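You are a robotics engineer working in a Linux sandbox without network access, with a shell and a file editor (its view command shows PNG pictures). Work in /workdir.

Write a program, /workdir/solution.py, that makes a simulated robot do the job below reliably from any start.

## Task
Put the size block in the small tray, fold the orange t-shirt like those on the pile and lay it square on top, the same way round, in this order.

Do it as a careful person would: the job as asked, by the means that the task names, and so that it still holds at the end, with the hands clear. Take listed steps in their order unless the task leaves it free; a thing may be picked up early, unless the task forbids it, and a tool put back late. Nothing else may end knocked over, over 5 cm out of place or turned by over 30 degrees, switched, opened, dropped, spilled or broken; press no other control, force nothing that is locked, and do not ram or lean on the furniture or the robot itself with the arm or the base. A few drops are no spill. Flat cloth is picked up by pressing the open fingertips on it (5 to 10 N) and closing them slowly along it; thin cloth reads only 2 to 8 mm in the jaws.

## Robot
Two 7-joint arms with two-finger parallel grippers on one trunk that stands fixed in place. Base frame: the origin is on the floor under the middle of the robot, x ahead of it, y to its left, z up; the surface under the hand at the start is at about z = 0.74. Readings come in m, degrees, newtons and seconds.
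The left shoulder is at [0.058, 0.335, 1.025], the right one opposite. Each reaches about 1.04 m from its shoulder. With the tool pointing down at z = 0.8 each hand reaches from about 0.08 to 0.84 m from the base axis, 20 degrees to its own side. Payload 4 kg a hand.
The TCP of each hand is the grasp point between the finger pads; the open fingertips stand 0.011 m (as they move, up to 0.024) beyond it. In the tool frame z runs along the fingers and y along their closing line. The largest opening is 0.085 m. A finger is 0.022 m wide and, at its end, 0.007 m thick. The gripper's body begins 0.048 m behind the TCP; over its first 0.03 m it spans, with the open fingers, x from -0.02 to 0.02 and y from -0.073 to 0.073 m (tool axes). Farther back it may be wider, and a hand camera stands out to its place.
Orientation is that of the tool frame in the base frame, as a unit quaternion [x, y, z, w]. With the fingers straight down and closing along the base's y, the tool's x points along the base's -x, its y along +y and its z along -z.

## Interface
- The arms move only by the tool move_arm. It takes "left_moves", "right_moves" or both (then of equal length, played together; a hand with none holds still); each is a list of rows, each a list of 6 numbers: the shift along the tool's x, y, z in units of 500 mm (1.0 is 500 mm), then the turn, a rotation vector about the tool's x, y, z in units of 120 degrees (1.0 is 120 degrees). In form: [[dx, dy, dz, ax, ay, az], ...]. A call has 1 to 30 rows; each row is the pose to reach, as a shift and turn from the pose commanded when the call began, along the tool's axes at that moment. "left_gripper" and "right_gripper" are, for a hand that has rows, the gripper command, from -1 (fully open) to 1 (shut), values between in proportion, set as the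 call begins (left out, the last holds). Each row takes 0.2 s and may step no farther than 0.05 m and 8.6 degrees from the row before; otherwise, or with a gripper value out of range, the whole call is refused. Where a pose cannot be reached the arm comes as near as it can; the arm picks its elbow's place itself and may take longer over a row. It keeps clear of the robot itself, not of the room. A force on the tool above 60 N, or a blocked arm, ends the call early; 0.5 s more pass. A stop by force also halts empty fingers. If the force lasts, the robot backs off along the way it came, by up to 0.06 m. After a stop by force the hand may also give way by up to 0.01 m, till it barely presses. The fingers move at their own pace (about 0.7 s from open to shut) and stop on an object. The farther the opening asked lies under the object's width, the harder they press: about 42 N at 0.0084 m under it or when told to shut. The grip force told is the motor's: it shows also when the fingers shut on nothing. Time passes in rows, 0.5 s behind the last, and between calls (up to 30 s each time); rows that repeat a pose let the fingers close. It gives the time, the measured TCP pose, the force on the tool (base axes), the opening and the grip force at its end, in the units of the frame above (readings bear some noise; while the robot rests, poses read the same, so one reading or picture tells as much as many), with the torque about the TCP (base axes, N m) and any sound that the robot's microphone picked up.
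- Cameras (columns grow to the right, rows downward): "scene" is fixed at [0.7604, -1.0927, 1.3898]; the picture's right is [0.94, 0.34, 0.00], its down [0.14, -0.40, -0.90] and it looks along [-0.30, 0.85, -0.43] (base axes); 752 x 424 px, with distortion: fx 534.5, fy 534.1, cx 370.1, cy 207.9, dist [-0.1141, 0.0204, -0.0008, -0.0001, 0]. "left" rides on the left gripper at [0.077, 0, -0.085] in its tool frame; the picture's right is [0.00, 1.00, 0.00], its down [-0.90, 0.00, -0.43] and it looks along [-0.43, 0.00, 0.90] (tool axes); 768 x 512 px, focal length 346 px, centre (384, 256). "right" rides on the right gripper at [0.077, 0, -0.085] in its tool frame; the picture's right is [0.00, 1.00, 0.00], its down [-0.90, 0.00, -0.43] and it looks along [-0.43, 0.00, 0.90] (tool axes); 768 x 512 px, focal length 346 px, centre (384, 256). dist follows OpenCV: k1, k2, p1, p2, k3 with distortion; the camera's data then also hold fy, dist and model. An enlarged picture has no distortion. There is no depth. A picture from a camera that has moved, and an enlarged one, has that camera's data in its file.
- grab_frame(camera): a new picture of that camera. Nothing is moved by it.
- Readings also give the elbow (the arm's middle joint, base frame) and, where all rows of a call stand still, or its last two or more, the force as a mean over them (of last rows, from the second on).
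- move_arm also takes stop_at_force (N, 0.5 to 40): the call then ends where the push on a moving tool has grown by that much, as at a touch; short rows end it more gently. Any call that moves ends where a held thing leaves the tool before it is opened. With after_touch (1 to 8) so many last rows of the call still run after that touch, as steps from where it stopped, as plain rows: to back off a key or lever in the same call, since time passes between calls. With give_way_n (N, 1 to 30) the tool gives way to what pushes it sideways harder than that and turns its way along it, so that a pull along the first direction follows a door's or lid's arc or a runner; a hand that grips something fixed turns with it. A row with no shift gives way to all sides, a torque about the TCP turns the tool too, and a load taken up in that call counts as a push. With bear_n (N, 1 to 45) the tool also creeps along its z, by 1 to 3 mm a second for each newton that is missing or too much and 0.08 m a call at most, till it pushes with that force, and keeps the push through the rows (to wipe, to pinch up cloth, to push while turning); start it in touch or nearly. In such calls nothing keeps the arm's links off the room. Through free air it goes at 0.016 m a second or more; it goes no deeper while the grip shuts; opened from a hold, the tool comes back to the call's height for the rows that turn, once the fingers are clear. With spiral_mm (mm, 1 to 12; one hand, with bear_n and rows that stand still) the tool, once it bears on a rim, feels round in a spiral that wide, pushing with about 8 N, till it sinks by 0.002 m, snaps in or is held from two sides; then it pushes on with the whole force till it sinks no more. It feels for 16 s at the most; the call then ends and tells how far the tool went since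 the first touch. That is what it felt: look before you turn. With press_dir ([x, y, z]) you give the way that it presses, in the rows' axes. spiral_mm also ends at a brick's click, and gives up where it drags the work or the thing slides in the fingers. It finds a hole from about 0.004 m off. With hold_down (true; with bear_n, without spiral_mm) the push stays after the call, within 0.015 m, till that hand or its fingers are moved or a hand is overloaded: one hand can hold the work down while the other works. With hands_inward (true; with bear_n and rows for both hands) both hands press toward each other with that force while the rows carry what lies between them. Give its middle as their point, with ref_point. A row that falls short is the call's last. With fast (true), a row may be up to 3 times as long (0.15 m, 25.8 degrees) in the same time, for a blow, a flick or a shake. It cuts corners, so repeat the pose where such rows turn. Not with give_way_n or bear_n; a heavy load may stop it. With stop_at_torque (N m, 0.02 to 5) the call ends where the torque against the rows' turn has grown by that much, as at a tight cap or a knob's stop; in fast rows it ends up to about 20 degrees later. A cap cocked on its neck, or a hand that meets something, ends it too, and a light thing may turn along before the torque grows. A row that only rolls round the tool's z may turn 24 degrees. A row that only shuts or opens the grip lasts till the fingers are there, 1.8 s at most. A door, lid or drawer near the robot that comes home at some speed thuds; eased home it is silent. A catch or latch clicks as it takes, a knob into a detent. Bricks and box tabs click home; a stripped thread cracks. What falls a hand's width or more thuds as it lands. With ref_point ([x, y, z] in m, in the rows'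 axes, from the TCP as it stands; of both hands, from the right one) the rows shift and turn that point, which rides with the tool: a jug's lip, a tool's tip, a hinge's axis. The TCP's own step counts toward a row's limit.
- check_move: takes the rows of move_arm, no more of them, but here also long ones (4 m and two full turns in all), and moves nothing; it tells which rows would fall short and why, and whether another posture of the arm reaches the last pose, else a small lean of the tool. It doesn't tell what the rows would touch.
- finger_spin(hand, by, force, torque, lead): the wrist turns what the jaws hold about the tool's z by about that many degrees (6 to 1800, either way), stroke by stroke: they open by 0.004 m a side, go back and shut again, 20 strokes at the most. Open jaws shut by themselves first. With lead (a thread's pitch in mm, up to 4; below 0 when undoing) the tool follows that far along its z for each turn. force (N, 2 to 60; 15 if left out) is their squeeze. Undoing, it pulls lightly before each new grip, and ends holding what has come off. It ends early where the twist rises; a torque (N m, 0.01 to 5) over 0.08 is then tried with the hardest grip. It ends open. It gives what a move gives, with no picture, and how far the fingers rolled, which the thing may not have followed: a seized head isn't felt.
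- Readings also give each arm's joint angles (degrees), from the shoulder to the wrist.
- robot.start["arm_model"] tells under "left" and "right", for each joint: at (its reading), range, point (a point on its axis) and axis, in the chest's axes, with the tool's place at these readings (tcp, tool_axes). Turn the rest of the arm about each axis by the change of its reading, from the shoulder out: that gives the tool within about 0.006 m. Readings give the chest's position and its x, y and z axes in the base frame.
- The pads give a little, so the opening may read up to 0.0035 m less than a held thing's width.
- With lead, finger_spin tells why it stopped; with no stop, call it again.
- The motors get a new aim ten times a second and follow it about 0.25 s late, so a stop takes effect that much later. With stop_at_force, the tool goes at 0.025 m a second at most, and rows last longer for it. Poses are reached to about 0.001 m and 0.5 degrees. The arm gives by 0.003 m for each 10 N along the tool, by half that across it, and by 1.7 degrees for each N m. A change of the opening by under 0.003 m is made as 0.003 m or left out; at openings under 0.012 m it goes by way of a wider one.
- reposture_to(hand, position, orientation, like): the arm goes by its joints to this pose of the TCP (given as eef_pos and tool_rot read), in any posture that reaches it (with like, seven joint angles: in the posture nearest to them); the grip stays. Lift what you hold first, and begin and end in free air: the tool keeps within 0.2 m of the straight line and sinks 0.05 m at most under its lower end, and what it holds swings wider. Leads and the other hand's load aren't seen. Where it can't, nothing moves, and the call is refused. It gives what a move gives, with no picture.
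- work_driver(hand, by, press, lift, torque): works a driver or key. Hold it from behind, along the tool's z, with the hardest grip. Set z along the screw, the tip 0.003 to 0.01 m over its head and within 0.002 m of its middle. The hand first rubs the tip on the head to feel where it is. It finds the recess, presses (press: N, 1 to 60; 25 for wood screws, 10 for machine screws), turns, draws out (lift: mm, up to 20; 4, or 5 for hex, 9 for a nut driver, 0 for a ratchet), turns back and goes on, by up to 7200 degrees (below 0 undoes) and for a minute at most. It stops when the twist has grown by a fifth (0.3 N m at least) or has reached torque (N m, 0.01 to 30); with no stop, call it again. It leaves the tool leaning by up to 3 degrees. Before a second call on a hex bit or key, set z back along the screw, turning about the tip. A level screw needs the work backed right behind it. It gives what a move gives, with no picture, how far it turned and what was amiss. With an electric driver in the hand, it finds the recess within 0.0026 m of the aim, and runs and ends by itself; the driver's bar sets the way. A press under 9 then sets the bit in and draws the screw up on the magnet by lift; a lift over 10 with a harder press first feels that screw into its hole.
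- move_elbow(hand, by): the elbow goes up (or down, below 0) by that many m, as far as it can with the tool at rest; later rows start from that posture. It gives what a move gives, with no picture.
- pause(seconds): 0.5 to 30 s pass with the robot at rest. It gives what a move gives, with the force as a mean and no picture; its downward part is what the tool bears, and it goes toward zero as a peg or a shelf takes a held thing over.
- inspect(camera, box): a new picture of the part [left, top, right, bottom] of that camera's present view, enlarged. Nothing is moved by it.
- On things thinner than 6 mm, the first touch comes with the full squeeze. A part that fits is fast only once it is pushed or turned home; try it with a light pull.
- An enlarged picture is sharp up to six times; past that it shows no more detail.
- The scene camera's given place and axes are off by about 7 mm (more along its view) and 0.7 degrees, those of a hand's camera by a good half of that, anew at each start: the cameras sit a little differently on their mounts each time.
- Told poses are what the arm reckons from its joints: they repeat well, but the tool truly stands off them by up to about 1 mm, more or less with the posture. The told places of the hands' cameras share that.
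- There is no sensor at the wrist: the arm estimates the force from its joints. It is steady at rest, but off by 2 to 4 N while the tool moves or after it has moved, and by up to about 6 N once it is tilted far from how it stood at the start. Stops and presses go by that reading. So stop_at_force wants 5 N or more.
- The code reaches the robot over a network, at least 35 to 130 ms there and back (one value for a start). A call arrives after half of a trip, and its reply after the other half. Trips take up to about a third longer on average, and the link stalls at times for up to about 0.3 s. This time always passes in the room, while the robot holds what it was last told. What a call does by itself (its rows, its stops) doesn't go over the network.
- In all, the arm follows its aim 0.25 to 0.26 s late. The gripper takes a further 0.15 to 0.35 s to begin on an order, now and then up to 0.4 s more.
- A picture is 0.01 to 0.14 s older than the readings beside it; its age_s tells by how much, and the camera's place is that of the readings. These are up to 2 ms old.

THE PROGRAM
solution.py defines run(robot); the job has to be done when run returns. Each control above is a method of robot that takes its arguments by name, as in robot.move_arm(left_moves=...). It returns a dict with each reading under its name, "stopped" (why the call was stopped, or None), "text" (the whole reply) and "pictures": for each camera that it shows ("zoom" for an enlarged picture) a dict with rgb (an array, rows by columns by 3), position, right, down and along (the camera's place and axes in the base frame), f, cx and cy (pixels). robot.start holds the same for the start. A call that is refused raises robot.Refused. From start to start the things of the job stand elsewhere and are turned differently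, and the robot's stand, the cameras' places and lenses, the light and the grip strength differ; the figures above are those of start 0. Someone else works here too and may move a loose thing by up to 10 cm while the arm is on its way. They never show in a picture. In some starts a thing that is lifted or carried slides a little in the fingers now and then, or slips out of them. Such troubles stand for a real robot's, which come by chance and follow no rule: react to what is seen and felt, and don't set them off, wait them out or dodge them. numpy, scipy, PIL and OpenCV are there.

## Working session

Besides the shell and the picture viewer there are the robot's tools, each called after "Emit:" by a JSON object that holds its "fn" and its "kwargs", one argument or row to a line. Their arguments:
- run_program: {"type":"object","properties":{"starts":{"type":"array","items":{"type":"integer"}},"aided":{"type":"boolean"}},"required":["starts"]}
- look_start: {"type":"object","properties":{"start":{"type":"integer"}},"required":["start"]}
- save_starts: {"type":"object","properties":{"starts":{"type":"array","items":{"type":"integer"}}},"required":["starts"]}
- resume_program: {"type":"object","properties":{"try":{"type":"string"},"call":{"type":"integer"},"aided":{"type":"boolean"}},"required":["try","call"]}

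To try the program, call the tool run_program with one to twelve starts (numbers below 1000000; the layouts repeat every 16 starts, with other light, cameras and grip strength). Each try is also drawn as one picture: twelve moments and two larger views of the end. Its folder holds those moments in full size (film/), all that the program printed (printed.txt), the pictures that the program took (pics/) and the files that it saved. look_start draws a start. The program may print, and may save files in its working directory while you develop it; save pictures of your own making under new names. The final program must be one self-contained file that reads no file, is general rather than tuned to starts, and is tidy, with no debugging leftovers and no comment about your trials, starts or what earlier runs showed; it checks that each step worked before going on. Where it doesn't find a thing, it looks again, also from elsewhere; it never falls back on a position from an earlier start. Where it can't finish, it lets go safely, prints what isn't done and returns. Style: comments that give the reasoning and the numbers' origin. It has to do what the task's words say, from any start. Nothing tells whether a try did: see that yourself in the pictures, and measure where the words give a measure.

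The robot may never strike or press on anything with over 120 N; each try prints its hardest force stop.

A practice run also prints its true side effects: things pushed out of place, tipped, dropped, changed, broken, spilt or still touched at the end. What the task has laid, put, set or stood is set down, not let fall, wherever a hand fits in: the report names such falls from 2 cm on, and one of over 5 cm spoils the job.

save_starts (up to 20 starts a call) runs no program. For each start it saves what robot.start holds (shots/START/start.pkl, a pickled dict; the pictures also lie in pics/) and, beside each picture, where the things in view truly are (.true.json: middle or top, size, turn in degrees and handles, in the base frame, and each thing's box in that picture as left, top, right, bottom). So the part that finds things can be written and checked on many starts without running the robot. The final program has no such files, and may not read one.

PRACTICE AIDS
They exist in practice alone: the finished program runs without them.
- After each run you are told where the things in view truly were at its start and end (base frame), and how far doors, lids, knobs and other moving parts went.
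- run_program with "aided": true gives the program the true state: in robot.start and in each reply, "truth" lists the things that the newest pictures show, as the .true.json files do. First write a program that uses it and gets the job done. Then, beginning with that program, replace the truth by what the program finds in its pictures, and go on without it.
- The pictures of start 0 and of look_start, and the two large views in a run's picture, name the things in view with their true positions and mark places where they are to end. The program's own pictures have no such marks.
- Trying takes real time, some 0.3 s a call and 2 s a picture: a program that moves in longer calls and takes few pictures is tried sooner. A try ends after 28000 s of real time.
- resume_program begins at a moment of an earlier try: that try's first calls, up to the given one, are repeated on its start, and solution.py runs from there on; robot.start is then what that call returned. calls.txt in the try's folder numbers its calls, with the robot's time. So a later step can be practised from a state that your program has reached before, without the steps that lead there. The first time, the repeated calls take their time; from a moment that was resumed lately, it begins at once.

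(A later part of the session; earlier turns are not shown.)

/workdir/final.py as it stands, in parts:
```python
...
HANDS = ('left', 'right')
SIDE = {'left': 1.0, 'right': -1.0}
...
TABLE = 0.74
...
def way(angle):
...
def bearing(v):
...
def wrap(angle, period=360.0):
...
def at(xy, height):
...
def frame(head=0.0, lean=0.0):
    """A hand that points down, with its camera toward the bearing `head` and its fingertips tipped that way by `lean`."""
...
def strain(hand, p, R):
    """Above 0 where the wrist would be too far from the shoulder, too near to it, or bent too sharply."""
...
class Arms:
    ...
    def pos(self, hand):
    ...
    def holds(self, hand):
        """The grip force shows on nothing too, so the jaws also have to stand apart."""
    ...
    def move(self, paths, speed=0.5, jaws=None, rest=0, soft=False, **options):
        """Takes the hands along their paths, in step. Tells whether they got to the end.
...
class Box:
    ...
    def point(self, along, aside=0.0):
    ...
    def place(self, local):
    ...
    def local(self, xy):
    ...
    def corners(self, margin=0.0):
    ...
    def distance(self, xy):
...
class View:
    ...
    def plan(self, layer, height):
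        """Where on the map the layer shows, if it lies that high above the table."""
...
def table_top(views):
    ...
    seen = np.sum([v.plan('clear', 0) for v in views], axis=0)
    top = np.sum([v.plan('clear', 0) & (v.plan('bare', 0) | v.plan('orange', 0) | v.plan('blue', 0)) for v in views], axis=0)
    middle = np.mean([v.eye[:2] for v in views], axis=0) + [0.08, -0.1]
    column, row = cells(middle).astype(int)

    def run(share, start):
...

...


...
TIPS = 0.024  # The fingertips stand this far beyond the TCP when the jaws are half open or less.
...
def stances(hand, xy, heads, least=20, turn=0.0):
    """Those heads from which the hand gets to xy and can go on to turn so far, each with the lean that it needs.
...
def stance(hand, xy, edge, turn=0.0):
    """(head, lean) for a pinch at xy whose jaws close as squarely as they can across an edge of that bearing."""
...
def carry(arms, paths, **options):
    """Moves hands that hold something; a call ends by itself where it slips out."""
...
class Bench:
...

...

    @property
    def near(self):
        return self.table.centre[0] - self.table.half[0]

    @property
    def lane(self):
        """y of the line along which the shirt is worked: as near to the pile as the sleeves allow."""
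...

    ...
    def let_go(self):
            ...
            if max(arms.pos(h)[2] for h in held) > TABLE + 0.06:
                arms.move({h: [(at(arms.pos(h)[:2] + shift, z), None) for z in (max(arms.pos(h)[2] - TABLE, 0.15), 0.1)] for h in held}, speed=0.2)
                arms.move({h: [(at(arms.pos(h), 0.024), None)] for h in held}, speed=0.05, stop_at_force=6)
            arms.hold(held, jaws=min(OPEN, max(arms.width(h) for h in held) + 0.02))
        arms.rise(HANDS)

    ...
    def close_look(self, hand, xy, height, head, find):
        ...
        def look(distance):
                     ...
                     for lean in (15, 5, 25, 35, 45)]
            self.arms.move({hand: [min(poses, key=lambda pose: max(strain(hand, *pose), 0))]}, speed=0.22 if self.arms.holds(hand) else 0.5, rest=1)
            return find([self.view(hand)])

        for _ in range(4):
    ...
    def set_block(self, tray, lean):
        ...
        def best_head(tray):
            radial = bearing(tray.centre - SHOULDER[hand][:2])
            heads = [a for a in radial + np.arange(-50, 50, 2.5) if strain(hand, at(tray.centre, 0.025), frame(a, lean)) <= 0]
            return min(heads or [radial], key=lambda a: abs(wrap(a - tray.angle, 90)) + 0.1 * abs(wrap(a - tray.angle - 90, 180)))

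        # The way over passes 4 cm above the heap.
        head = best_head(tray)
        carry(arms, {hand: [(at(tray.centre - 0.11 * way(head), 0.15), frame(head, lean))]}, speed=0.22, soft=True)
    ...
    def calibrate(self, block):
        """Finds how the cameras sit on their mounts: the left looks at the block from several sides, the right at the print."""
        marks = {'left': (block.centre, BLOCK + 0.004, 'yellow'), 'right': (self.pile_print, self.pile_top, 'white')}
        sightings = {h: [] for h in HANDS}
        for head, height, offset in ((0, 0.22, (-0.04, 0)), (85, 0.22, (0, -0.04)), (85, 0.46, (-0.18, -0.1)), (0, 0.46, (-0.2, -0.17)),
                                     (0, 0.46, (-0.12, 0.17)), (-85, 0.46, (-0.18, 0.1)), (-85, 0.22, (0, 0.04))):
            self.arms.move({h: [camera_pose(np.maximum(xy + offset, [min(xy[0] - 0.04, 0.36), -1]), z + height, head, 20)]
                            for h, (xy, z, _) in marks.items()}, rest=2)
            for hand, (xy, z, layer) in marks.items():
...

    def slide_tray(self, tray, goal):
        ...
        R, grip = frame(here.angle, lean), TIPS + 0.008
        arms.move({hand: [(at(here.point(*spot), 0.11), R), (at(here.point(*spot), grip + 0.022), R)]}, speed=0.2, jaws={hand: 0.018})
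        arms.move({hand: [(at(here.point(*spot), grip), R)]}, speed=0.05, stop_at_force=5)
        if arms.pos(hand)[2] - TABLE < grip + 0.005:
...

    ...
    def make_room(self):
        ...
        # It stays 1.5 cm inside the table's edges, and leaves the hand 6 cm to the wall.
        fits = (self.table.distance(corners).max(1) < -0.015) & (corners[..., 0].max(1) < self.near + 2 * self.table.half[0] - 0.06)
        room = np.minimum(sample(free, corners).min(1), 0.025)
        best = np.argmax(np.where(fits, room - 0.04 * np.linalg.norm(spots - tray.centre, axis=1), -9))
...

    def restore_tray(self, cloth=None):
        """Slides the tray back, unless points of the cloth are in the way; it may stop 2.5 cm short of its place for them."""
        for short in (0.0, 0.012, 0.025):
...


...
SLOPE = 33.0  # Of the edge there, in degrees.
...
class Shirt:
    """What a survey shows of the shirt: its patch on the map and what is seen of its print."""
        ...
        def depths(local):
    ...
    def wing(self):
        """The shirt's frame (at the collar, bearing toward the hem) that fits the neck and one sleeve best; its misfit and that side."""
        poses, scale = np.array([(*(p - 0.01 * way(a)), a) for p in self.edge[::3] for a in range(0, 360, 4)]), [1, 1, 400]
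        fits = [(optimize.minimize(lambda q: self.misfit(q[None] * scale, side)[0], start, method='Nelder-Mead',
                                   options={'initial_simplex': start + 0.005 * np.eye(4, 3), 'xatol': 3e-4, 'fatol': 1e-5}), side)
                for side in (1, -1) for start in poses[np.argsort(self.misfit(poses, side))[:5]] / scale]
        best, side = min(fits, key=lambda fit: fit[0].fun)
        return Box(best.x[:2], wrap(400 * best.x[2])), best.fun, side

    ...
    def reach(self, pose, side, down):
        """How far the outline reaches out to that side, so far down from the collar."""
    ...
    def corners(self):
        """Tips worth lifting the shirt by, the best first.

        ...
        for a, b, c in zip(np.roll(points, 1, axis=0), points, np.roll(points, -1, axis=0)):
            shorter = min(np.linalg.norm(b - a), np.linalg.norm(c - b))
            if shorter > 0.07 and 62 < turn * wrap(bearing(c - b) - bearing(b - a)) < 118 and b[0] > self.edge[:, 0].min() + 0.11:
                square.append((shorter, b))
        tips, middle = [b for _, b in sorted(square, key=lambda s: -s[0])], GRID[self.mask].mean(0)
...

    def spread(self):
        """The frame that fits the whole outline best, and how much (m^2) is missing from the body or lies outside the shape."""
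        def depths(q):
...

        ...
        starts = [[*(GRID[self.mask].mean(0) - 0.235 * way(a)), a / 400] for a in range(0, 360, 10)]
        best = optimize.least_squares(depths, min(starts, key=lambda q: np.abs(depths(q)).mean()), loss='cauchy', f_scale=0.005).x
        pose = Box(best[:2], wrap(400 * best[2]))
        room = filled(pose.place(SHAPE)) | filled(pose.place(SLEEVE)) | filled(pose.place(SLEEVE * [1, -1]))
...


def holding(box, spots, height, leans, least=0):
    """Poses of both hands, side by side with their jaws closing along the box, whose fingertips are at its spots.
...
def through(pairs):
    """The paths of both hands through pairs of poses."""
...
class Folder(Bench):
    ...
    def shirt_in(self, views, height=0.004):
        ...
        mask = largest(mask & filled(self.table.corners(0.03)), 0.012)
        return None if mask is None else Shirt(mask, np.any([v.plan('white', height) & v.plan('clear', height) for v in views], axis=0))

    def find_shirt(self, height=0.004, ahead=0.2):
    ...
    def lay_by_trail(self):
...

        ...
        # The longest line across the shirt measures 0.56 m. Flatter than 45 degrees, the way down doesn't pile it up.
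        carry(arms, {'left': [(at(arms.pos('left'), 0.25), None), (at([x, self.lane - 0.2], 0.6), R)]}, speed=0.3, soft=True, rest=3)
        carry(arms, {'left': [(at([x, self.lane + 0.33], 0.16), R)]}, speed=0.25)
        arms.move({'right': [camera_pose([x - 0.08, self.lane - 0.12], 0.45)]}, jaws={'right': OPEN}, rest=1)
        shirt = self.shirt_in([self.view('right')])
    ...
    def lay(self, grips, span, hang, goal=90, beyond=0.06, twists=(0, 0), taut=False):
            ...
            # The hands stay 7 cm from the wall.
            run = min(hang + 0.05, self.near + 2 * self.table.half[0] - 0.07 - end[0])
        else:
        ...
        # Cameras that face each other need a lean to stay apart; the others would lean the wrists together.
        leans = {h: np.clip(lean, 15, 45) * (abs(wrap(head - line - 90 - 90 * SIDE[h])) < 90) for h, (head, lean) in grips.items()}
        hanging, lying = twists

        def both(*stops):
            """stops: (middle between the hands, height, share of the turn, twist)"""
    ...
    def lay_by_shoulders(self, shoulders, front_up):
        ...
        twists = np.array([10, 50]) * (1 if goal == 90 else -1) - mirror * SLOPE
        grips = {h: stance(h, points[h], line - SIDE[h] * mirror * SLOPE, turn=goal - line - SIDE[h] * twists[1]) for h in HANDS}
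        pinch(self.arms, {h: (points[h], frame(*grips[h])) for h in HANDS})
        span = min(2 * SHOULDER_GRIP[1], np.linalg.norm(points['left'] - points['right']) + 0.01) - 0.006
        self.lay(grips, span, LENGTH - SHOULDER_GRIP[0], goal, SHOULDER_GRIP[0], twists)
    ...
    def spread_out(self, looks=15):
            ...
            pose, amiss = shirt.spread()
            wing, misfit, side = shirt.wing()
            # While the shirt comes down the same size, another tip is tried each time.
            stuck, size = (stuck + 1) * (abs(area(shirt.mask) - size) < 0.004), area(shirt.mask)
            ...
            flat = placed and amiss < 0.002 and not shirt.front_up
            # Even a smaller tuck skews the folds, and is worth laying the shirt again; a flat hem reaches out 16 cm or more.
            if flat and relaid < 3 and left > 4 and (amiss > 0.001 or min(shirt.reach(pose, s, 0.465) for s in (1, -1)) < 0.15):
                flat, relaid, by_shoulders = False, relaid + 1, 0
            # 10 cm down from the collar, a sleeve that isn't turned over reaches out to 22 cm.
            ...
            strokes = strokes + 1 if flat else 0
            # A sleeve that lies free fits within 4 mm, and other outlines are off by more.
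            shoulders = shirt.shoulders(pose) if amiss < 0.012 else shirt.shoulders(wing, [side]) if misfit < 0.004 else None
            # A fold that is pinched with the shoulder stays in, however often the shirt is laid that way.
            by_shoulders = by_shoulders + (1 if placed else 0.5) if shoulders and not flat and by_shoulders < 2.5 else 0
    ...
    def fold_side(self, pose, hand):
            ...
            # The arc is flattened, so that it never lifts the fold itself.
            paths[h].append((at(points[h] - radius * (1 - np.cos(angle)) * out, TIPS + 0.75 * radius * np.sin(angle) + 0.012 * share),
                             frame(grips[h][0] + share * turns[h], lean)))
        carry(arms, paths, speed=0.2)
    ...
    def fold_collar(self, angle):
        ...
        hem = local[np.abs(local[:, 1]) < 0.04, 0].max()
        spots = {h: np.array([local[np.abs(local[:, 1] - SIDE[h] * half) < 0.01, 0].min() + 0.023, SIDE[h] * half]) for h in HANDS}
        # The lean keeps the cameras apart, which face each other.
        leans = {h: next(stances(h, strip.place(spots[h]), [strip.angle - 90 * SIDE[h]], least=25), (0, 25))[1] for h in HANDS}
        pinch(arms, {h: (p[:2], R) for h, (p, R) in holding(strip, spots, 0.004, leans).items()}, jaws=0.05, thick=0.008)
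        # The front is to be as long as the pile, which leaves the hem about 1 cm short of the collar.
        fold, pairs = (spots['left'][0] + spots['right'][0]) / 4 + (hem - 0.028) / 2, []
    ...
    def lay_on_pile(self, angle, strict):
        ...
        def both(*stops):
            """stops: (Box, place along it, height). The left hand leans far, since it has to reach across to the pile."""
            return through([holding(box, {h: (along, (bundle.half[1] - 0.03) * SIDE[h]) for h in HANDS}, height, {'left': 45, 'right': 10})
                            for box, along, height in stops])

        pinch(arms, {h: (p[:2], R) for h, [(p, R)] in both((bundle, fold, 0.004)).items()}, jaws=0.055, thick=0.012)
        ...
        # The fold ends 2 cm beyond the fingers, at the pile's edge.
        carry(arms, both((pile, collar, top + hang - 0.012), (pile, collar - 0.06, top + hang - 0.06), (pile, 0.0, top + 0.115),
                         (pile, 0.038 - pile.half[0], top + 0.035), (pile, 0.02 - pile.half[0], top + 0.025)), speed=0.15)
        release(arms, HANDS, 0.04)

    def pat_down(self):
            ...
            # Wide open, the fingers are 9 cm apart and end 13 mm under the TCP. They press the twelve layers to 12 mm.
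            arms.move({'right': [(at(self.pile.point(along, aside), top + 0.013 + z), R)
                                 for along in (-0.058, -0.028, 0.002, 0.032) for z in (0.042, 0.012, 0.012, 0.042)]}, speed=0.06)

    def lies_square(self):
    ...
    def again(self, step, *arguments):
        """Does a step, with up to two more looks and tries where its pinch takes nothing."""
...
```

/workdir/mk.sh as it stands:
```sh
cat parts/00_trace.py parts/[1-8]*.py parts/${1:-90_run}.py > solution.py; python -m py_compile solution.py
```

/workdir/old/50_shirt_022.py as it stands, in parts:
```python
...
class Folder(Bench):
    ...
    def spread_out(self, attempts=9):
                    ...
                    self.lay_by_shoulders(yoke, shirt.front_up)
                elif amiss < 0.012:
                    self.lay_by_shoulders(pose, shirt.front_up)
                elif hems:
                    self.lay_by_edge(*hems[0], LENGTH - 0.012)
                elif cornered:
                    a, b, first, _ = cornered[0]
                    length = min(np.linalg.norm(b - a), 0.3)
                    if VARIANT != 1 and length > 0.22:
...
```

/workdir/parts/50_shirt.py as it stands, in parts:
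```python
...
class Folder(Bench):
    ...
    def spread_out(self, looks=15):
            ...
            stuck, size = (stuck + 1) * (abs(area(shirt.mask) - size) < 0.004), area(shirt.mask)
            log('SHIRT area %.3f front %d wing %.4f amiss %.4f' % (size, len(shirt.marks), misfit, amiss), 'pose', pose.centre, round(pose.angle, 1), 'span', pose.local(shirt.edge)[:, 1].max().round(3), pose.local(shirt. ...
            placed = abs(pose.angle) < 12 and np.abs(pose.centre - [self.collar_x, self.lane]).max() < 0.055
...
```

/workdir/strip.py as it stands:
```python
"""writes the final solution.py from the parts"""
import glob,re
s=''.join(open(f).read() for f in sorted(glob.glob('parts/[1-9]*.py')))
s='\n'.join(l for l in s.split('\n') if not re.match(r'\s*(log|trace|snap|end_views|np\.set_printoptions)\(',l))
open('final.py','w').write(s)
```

```bash
cd /workdir; python - <<'E'
import glob
F={p:open(p).read() for p in sorted(glob.glob('parts/[1-9]*.py'))}
def rep(a,b):
    hits=[p for p in F if a in F[p]]
    assert len(hits)==1 and F[hits[0]].count(a)==1,(hits,a)
    F[hits[0]]=F[hits[0]].replace(a,b)
rep('''    top = np.sum([v.plan('clear', 0) & (v.plan('bare', 0) | v.plan('orange', 0) | v.plan('blue', 0)) for v in views], axis=0)
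''','''    top = sum(v.plan('clear', 0) & (v.plan('bare', 0) | v.plan('orange', 0) | v.plan('blue', 0)) for v in views)
''')
rep('''                arms.move({h: [(at(arms.pos(h)[:2] + shift, z), None) for z in (max(arms.pos(h)[2] - TABLE, 0.15), 0.1)] for h in held}, speed=0.2)
''','''                arms.move({h: [(at(arms.pos(h)[:2] + shift, z), None) for z in (max(arms.pos(h)[2] - TABLE, 0.15), 0.1)]
                           for h in held}, speed=0.2)
''')
rep('''            self.arms.move({hand: [min(poses, key=lambda pose: max(strain(hand, *pose), 0))]}, speed=0.22 if self.arms.holds(hand) else 0.5, rest=1)
''','''            self.arms.move({hand: [min(poses, key=lambda pose: max(strain(hand, *pose), 0))]},
                           speed=0.22 if self.arms.holds(hand) else 0.5, rest=1)
''')
rep('''            heads = [a for a in radial + np.arange(-50, 50, 2.5) if strain(hand, at(tray.centre, 0.025), frame(a, lean)) <= 0]
            return min(heads or [radial], key=lambda a: abs(wrap(a - tray.angle, 90)) + 0.1 * abs(wrap(a - tray.angle - 90, 180)))
''','''            heads = [a for a in radial + np.arange(-50, 50, 2.5)
                     if strain(hand, at(tray.centre, 0.025), frame(a, lean)) <= 0]
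            return min(heads or [radial],
                       key=lambda a: abs(wrap(a - tray.angle, 90)) + 0.1 * abs(wrap(a - tray.angle - 90, 180)))
''')
rep('''        """Finds how the cameras sit on their mounts: the left looks at the block from several sides, the right at the print."""
''','''        """Finds how the cameras sit on their mounts: from several sides, one looks at the block and one at the print."""
''')
rep('''        for head, height, offset in ((0, 0.22, (-0.04, 0)), (85, 0.22, (0, -0.04)), (85, 0.46, (-0.18, -0.1)), (0, 0.46, (-0.2, -0.17)),
                                     (0, 0.46, (-0.12, 0.17)), (-85, 0.46, (-0.18, 0.1)), (-85, 0.22, (0, 0.04))):
''','''        for head, height, offset in ((0, 0.22, (-0.04, 0)), (85, 0.22, (0, -0.04)), (85, 0.46, (-0.18, -0.1)),
                                     (0, 0.46, (-0.2, -0.17)), (0, 0.46, (-0.12, 0.17)),
                                     (-85, 0.46, (-0.18, 0.1)), (-85, 0.22, (0, 0.04))):
''')
rep('''        arms.move({hand: [(at(here.point(*spot), 0.11), R), (at(here.point(*spot), grip + 0.022), R)]}, speed=0.2, jaws={hand: 0.018})
''','''        arms.move({hand: [(at(here.point(*spot), z), R) for z in (0.11, grip + 0.022)]}, speed=0.2, jaws={hand: 0.018})
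''')
rep('''        fits = (self.table.distance(corners).max(1) < -0.015) & (corners[..., 0].max(1) < self.near + 2 * self.table.half[0] - 0.06)
''','''        fits = (self.table.distance(corners).max(1) < -0.015) & (corners[..., 0].max(1) < self.far - 0.06)
''')
rep("self.near + 2 * self.table.half[0] - 0.07 - end[0]","self.far - 0.07 - end[0]")
rep('''    @property
    def lane(self):''','''    @property
    def far(self):
        return self.table.centre[0] + self.table.half[0]

    @property
    def lane(self):''')
rep('''"""Slides the tray back, unless points of the cloth are in the way; it may stop 2.5 cm short of its place for them."""''','''"""Slides the tray back, unless points of the cloth are in the way; for them it may stop up to 2.5 cm short."""''')
rep('''        """The shirt's frame (at the collar, bearing toward the hem) that fits the neck and one sleeve best; its misfit and that side."""
        poses, scale = np.array([(*(p - 0.01 * way(a)), a) for p in self.edge[::3] for a in range(0, 360, 4)]), [1, 1, 400]
        fits = [(optimize.minimize(lambda q: self.misfit(q[None] * scale, side)[0], start, method='Nelder-Mead',
                                   options={'initial_simplex': start + 0.005 * np.eye(4, 3), 'xatol': 3e-4, 'fatol': 1e-5}), side)
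                for side in (1, -1) for start in poses[np.argsort(self.misfit(poses, side))[:5]] / scale]
''','''        """The shirt's frame that fits the neck and one sleeve best, its misfit and that sleeve's side.

        The shirt's frame has its origin at the collar and its bearing toward the hem.
        """
        poses, scale = np.array([(*(p - 0.01 * way(a)), a) for p in self.edge[::3] for a in range(0, 360, 4)]), [1, 1, 400]

        def fitted(start, side):
            options = {'initial_simplex': start + 0.005 * np.eye(4, 3), 'xatol': 3e-4, 'fatol': 1e-5}
            return optimize.minimize(lambda q: self.misfit(q[None] * scale, side)[0], start,
                                     method='Nelder-Mead', options=options)

        fits = [(fitted(start, side), side)
                for side in (1, -1) for start in poses[np.argsort(self.misfit(poses, side))[:5]] / scale]
''')
rep('''            shorter = min(np.linalg.norm(b - a), np.linalg.norm(c - b))
            if shorter > 0.07 and 62 < turn * wrap(bearing(c - b) - bearing(b - a)) < 118 and b[0] > self.edge[:, 0].min() + 0.11:
''','''            shorter, bend = min(np.linalg.norm(b - a), np.linalg.norm(c - b)), turn * wrap(bearing(c - b) - bearing(b - a))
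            if shorter > 0.07 and 62 < bend < 118 and b[0] > self.edge[:, 0].min() + 0.11:
''')
rep('''"""The frame that fits the whole outline best, and how much (m^2) is missing from the body or lies outside the shape."""''','''"""The frame that fits the whole outline best, and how much (m^2) is missing from the body or lies outside it."""''')
rep('''        best = optimize.least_squares(depths, min(starts, key=lambda q: np.abs(depths(q)).mean()), loss='cauchy', f_scale=0.005).x
''','''        start = min(starts, key=lambda q: np.abs(depths(q)).mean())
        best = optimize.least_squares(depths, start, loss='cauchy', f_scale=0.005).x
''')
rep('''        return None if mask is None else Shirt(mask, np.any([v.plan('white', height) & v.plan('clear', height) for v in views], axis=0))
''','''        marks = np.any([v.plan('white', height) & v.plan('clear', height) for v in views], axis=0)
        return None if mask is None else Shirt(mask, marks)
''')
rep('''        carry(arms, {'left': [(at(arms.pos('left'), 0.25), None), (at([x, self.lane - 0.2], 0.6), R)]}, speed=0.3, soft=True, rest=3)
''','''        carry(arms, {'left': [(at(arms.pos('left'), 0.25), None), (at([x, self.lane - 0.2], 0.6), R)]},
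              speed=0.3, soft=True, rest=3)
''')
rep('''        leans = {h: np.clip(lean, 15, 45) * (abs(wrap(head - line - 90 - 90 * SIDE[h])) < 90) for h, (head, lean) in grips.items()}
''','''        leans = {h: np.clip(lean, 15, 45) if abs(wrap(head - line - 90 - 90 * SIDE[h])) < 90 else 0
                 for h, (head, lean) in grips.items()}
''')
rep('''        grips = {h: stance(h, points[h], line - SIDE[h] * mirror * SLOPE, turn=goal - line - SIDE[h] * twists[1]) for h in HANDS}
''','''        grips = {h: stance(h, points[h], line - SIDE[h] * mirror * SLOPE, turn=goal - line - SIDE[h] * twists[1])
                 for h in HANDS}
''')
rep('''            # Even a smaller tuck skews the folds, and is worth laying the shirt again; a flat hem reaches out 16 cm or more.
            if flat and relaid < 3 and left > 4 and (amiss > 0.001 or min(shirt.reach(pose, s, 0.465) for s in (1, -1)) < 0.15):
''','''            # Even a smaller tuck skews the folds, and is worth laying the shirt again. A flat hem reaches out to 16 cm.
            tucked = amiss > 0.001 or min(shirt.reach(pose, s, 0.465) for s in (1, -1)) < 0.15
            if flat and tucked and relaid < 3 and left > 4:
''')
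rep('''            # A sleeve that lies free fits within 4 mm, and other outlines are off by more.
            shoulders = shirt.shoulders(pose) if amiss < 0.012 else shirt.shoulders(wing, [side]) if misfit < 0.004 else None
''','''            if amiss < 0.012:
                shoulders = shirt.shoulders(pose)
            else:
                # A sleeve that lies free fits within 4 mm, and other outlines are off by more.
                wing, misfit, side = shirt.wing()
                shoulders = shirt.shoulders(wing, [side]) if misfit < 0.004 else None
''')
rep('''            wing, misfit, side = shirt.wing()
            # While''','''            # While''')
rep("wing %.4f amiss %.4f' % (size, len(shirt.marks), misfit, amiss)","wing %.4f amiss %.4f' % (size, len(shirt.marks), 0, amiss)")
rep('''            paths[h].append((at(points[h] - radius * (1 - np.cos(angle)) * out, TIPS + 0.75 * radius * np.sin(angle) + 0.012 * share),
''','''            height = TIPS + 0.75 * radius * np.sin(angle) + 0.012 * share
            paths[h].append((at(points[h] - radius * (1 - np.cos(angle)) * out, height),
''')
rep('''        spots = {h: np.array([local[np.abs(local[:, 1] - SIDE[h] * half) < 0.01, 0].min() + 0.023, SIDE[h] * half]) for h in HANDS}
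''','''        spots = {h: np.array([local[np.abs(local[:, 1] - SIDE[h] * half) < 0.01, 0].min() + 0.023, SIDE[h] * half])
                 for h in HANDS}
''')
rep('''        leans = {h: next(stances(h, strip.place(spots[h]), [strip.angle - 90 * SIDE[h]], least=25), (0, 25))[1] for h in HANDS}
''','''        leans = {h: next(stances(h, strip.place(spots[h]), [strip.angle - 90 * SIDE[h]], least=25), (0, 25))[1]
                 for h in HANDS}
''')
rep('''            return through([holding(box, {h: (along, (bundle.half[1] - 0.03) * SIDE[h]) for h in HANDS}, height, {'left': 45, 'right': 10})
                            for box, along, height in stops])
''','''            aside, leans = bundle.half[1] - 0.03, {'left': 45, 'right': 10}
            return through([holding(box, {h: (along, aside * SIDE[h]) for h in HANDS}, height, leans)
                            for box, along, height in stops])
''')
rep('''        carry(arms, both((pile, collar, top + hang - 0.012), (pile, collar - 0.06, top + hang - 0.06), (pile, 0.0, top + 0.115),
                         (pile, 0.038 - pile.half[0], top + 0.035), (pile, 0.02 - pile.half[0], top + 0.025)), speed=0.15)
''','''        carry(arms, both((pile, collar, top + hang - 0.012), (pile, collar - 0.06, top + hang - 0.06),
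                         (pile, 0.0, top + 0.115), (pile, 0.038 - pile.half[0], top + 0.035),
                         (pile, 0.02 - pile.half[0], top + 0.025)), speed=0.15)
''')
rep('''            arms.move({'right': [(at(self.pile.point(along, aside), top + 0.013 + z), R)
                                 for along in (-0.058, -0.028, 0.002, 0.032) for z in (0.042, 0.012, 0.012, 0.042)]}, speed=0.06)
''','''            pats = itertools.product((-0.058, -0.028, 0.002, 0.032), (0.042, 0.012, 0.012, 0.042))
            arms.move({'right': [(at(self.pile.point(along, aside), top + 0.013 + z), R) for along, z in pats]}, speed=0.06)
''')
for p in F: open(p,'w').write(F[p])
E
sh mk.sh; python strip.py; awk 'length>124{print FILENAME": "FNR": "length": "$0}' final.py; python - <<'E'
import ast,builtins,re
src=open('/workdir/final.py').read(); t=ast.parse(src)
defs=set(); uses={}
for n in ast.walk(t):
    if isinstance(n,(ast.FunctionDef,ast.ClassDef)): defs.add(n.name)
    if isinstance(n,ast.Name):
        if isinstance(n.ctx,ast.Store): defs.add(n.id)
        else: uses[n.id]=uses.get(n.id,0)+1
    if isinstance(n,ast.Attribute): uses[n.attr]=uses.get(n.attr,0)+1
    if isinstance(n,ast.arg): defs.add(n.arg)
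    if isinstance(n,ast.alias): defs.add((n.asname or n.name).split('.')[0])
    if isinstance(n,ast.ExceptHandler) and n.name: defs.add(n.name)
print('unused',[d for d in defs if d not in uses])
print('undefined',{n.id for n in ast.walk(t) if isinstance(n,ast.Name) and n.id not in defs and not hasattr(builtins,n.id)})
# per-function unused locals
for f in ast.walk(t):
    if isinstance(f,ast.FunctionDef):
        st={n.id for n in ast.walk(f) if isinstance(n,ast.Name) and isinstance(n.ctx,ast.Store)}|{a.arg for a in f.args.args}
        ld={n.id for n in ast.walk(f) if isinstance(n,ast.Name) and isinstance(n.ctx,ast.Load)}
        u=st-ld-{'_','self'}
        if u: print(f.name,u)
E
timeout 500 python smoke.py 2>&1 | cut -c1-160 | tail -40
```

```text
unused ['__init__', '_']
undefined set()
Trying again: the folded shirt has not the size of the pile.
pile [ 0.591 -0.425] 164.23223656856862 [0.112 0.102] 1057 [ 0.552 -0.408] 0.06600473426569334
lane 0.008114780589233705 room now 0.029932518 then 0.025 [0.47 0.38]
SHIRT area 0.162 front 0 wing 0.0000 amiss 0.0012 pose [0.267 0.021] -3.8 span 0.223 -0.223 truth None
shoulders {'left': array([0.344, 0.183]), 'right': array([ 0.329, -0.144])} 87.34241698240174 90 {'left': (np.float64(-125.65758301759826), 20), 'right': (np.fl
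SHIRT area 0.162 front 0 wing 0.0000 amiss 0.0012 pose [0.267 0.021] -3.8 span 0.223 -0.223 truth None
shoulders {'left': array([0.344, 0.183]), 'right': array([ 0.329, -0.144])} 87.34241698240174 90 {'left': (np.float64(-125.65758301759826), 20), 'right': (np.fl
SHIRT area 0.162 front 0 wing 0.0000 amiss 0.0012 pose [0.267 0.021] -3.8 span 0.223 -0.223 truth None
shoulders {'left': array([0.344, 0.183]), 'right': array([ 0.329, -0.144])} 87.34241698240174 90 {'left': (np.float64(-125.65758301759826), 20), 'right': (np.fl
SHIRT area 0.162 front 0 wing 0.0000 amiss 0.0012 pose [0.267 0.021] -3.8 span 0.223 -0.223 truth None
side left tip [0.033 0.093] corner [0.479 0.08 ] {'left': (np.float64(-3.7849582527709345), 20), 'right': (np.float64(16.215041747229066), 35)} {'left': 0.0, 'r
CREASE left -0.009322862359426295
side right tip [ 0.041 -0.102] corner [ 0.495 -0.092] {'right': (np.float64(-3.7849582527709345), 20), 'left': (np.float64(-23.784958252770934), 35)} {'right': 
CREASE right 0.0006814408640838793
tray [0.472 0.219] 27.081920133164594 [0.056 0.046] block [0.472 0.219] 116.94041208937324 [0.025 0.02 ] 0.019999999999999997
STRIP [ 0.523 -0.001] -4.057519043191235 [0.449 0.191] out 0.014533570098049509 0.23784975154853874 {'left': array([-0.211,  0.07 ]), 'right': array([-0.207, -0
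pile [ 0.591 -0.425] 164.23223656856862 [0.112 0.102] 1057 [ 0.552 -0.408] 0.06600473426569334
BUNDLE [ 0.618 -0.007] -1.94677805003829 fit [0.182 0.19 ] extent [0.188 0.193] out [-0.002 -0.002] [0.004 0.002] fill 0.946 print 1197 [0.107 0.01 ] truth None
trouble the folded shirt has not the size of the pile
Trying again: the folded shirt has not the size of the pile.
pile [ 0.591 -0.425] 164.23223656856862 [0.112 0.102] 1057 [ 0.552 -0.408] 0.06600473426569334
lane 0.008114780589233705 room now 0.029932518 then 0.025 [0.47 0.38]
SHIRT area 0.162 front 0 wing 0.0000 amiss 0.0012 pose [0.267 0.021] -3.8 span 0.223 -0.223 truth None
shoulders {'left': array([0.344, 0.183]), 'right': array([ 0.329, -0.144])} 87.34241698240174 90 {'left': (np.float64(-125.65758301759826), 20), 'right': (np.fl
SHIRT area 0.162 front 0 wing 0.0000 amiss 0.0012 pose [0.267 0.021] -3.8 span 0.223 -0.223 truth None
shoulders {'left': array([0.344, 0.183]), 'right': array([ 0.329, -0.144])} 87.34241698240174 90 {'left': (np.float64(-125.65758301759826), 20), 'right': (np.fl
SHIRT area 0.162 front 0 wing 0.0000 amiss 0.0012 pose [0.267 0.021] -3.8 span 0.223 -0.223 truth None
shoulders {'left': array([0.344, 0.183]), 'right': array([ 0.329, -0.144])} 87.34241698240174 90 {'left': (np.float64(-125.65758301759826), 20), 'right': (np.fl
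SHIRT area 0.162 front 0 wing 0.0000 amiss 0.0012 pose [0.267 0.021] -3.8 span 0.223 -0.223 truth None
side left tip [0.033 0.093] corner [0.479 0.08 ] {'left': (np.float64(-3.7849582527709345), 20), 'right': (np.float64(16.215041747229066), 35)} {'left': 0.0, 'r
CREASE left -0.009322862359426295
side right tip [ 0.041 -0.102] corner [ 0.495 -0.092] {'right': (np.float64(-3.7849582527709345), 20), 'left': (np.float64(-23.784958252770934), 35)} {'right': 
CREASE right 0.0006814408640838793
tray [0.472 0.219] 27.081920133164594 [0.056 0.046] block [0.472 0.219] 116.94041208937324 [0.025 0.02 ] 0.019999999999999997
STRIP [ 0.523 -0.001] -4.057519043191235 [0.449 0.191] out 0.014533570098049509 0.23784975154853874 {'left': array([-0.211,  0.07 ]), 'right': array([-0.207, -0
pile [ 0.591 -0.425] 164.23223656856862 [0.112 0.102] 1057 [ 0.552 -0.408] 0.06600473426569334
BUNDLE [ 0.618 -0.007] -1.94677805003829 fit [0.182 0.19 ] extent [0.188 0.193] out [-0.002 -0.002] [0.004 0.002] fill 0.946 print 1197 [0.107 0.01 ] truth None
LAID None
END 1051 [-0.023  0.001] [-0.006 -0.011] [-0.003  0.006] None
shorts []
```

```bash
cd /workdir; python strip.py && cp final.py solution.py && cp final.py old/final_032.py && python -m py_compile solution.py && grep -nE "log\(|trace|truth|snap|open\(" solution.py; wc -l solution.py
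```

```text
1347 solution.py
```

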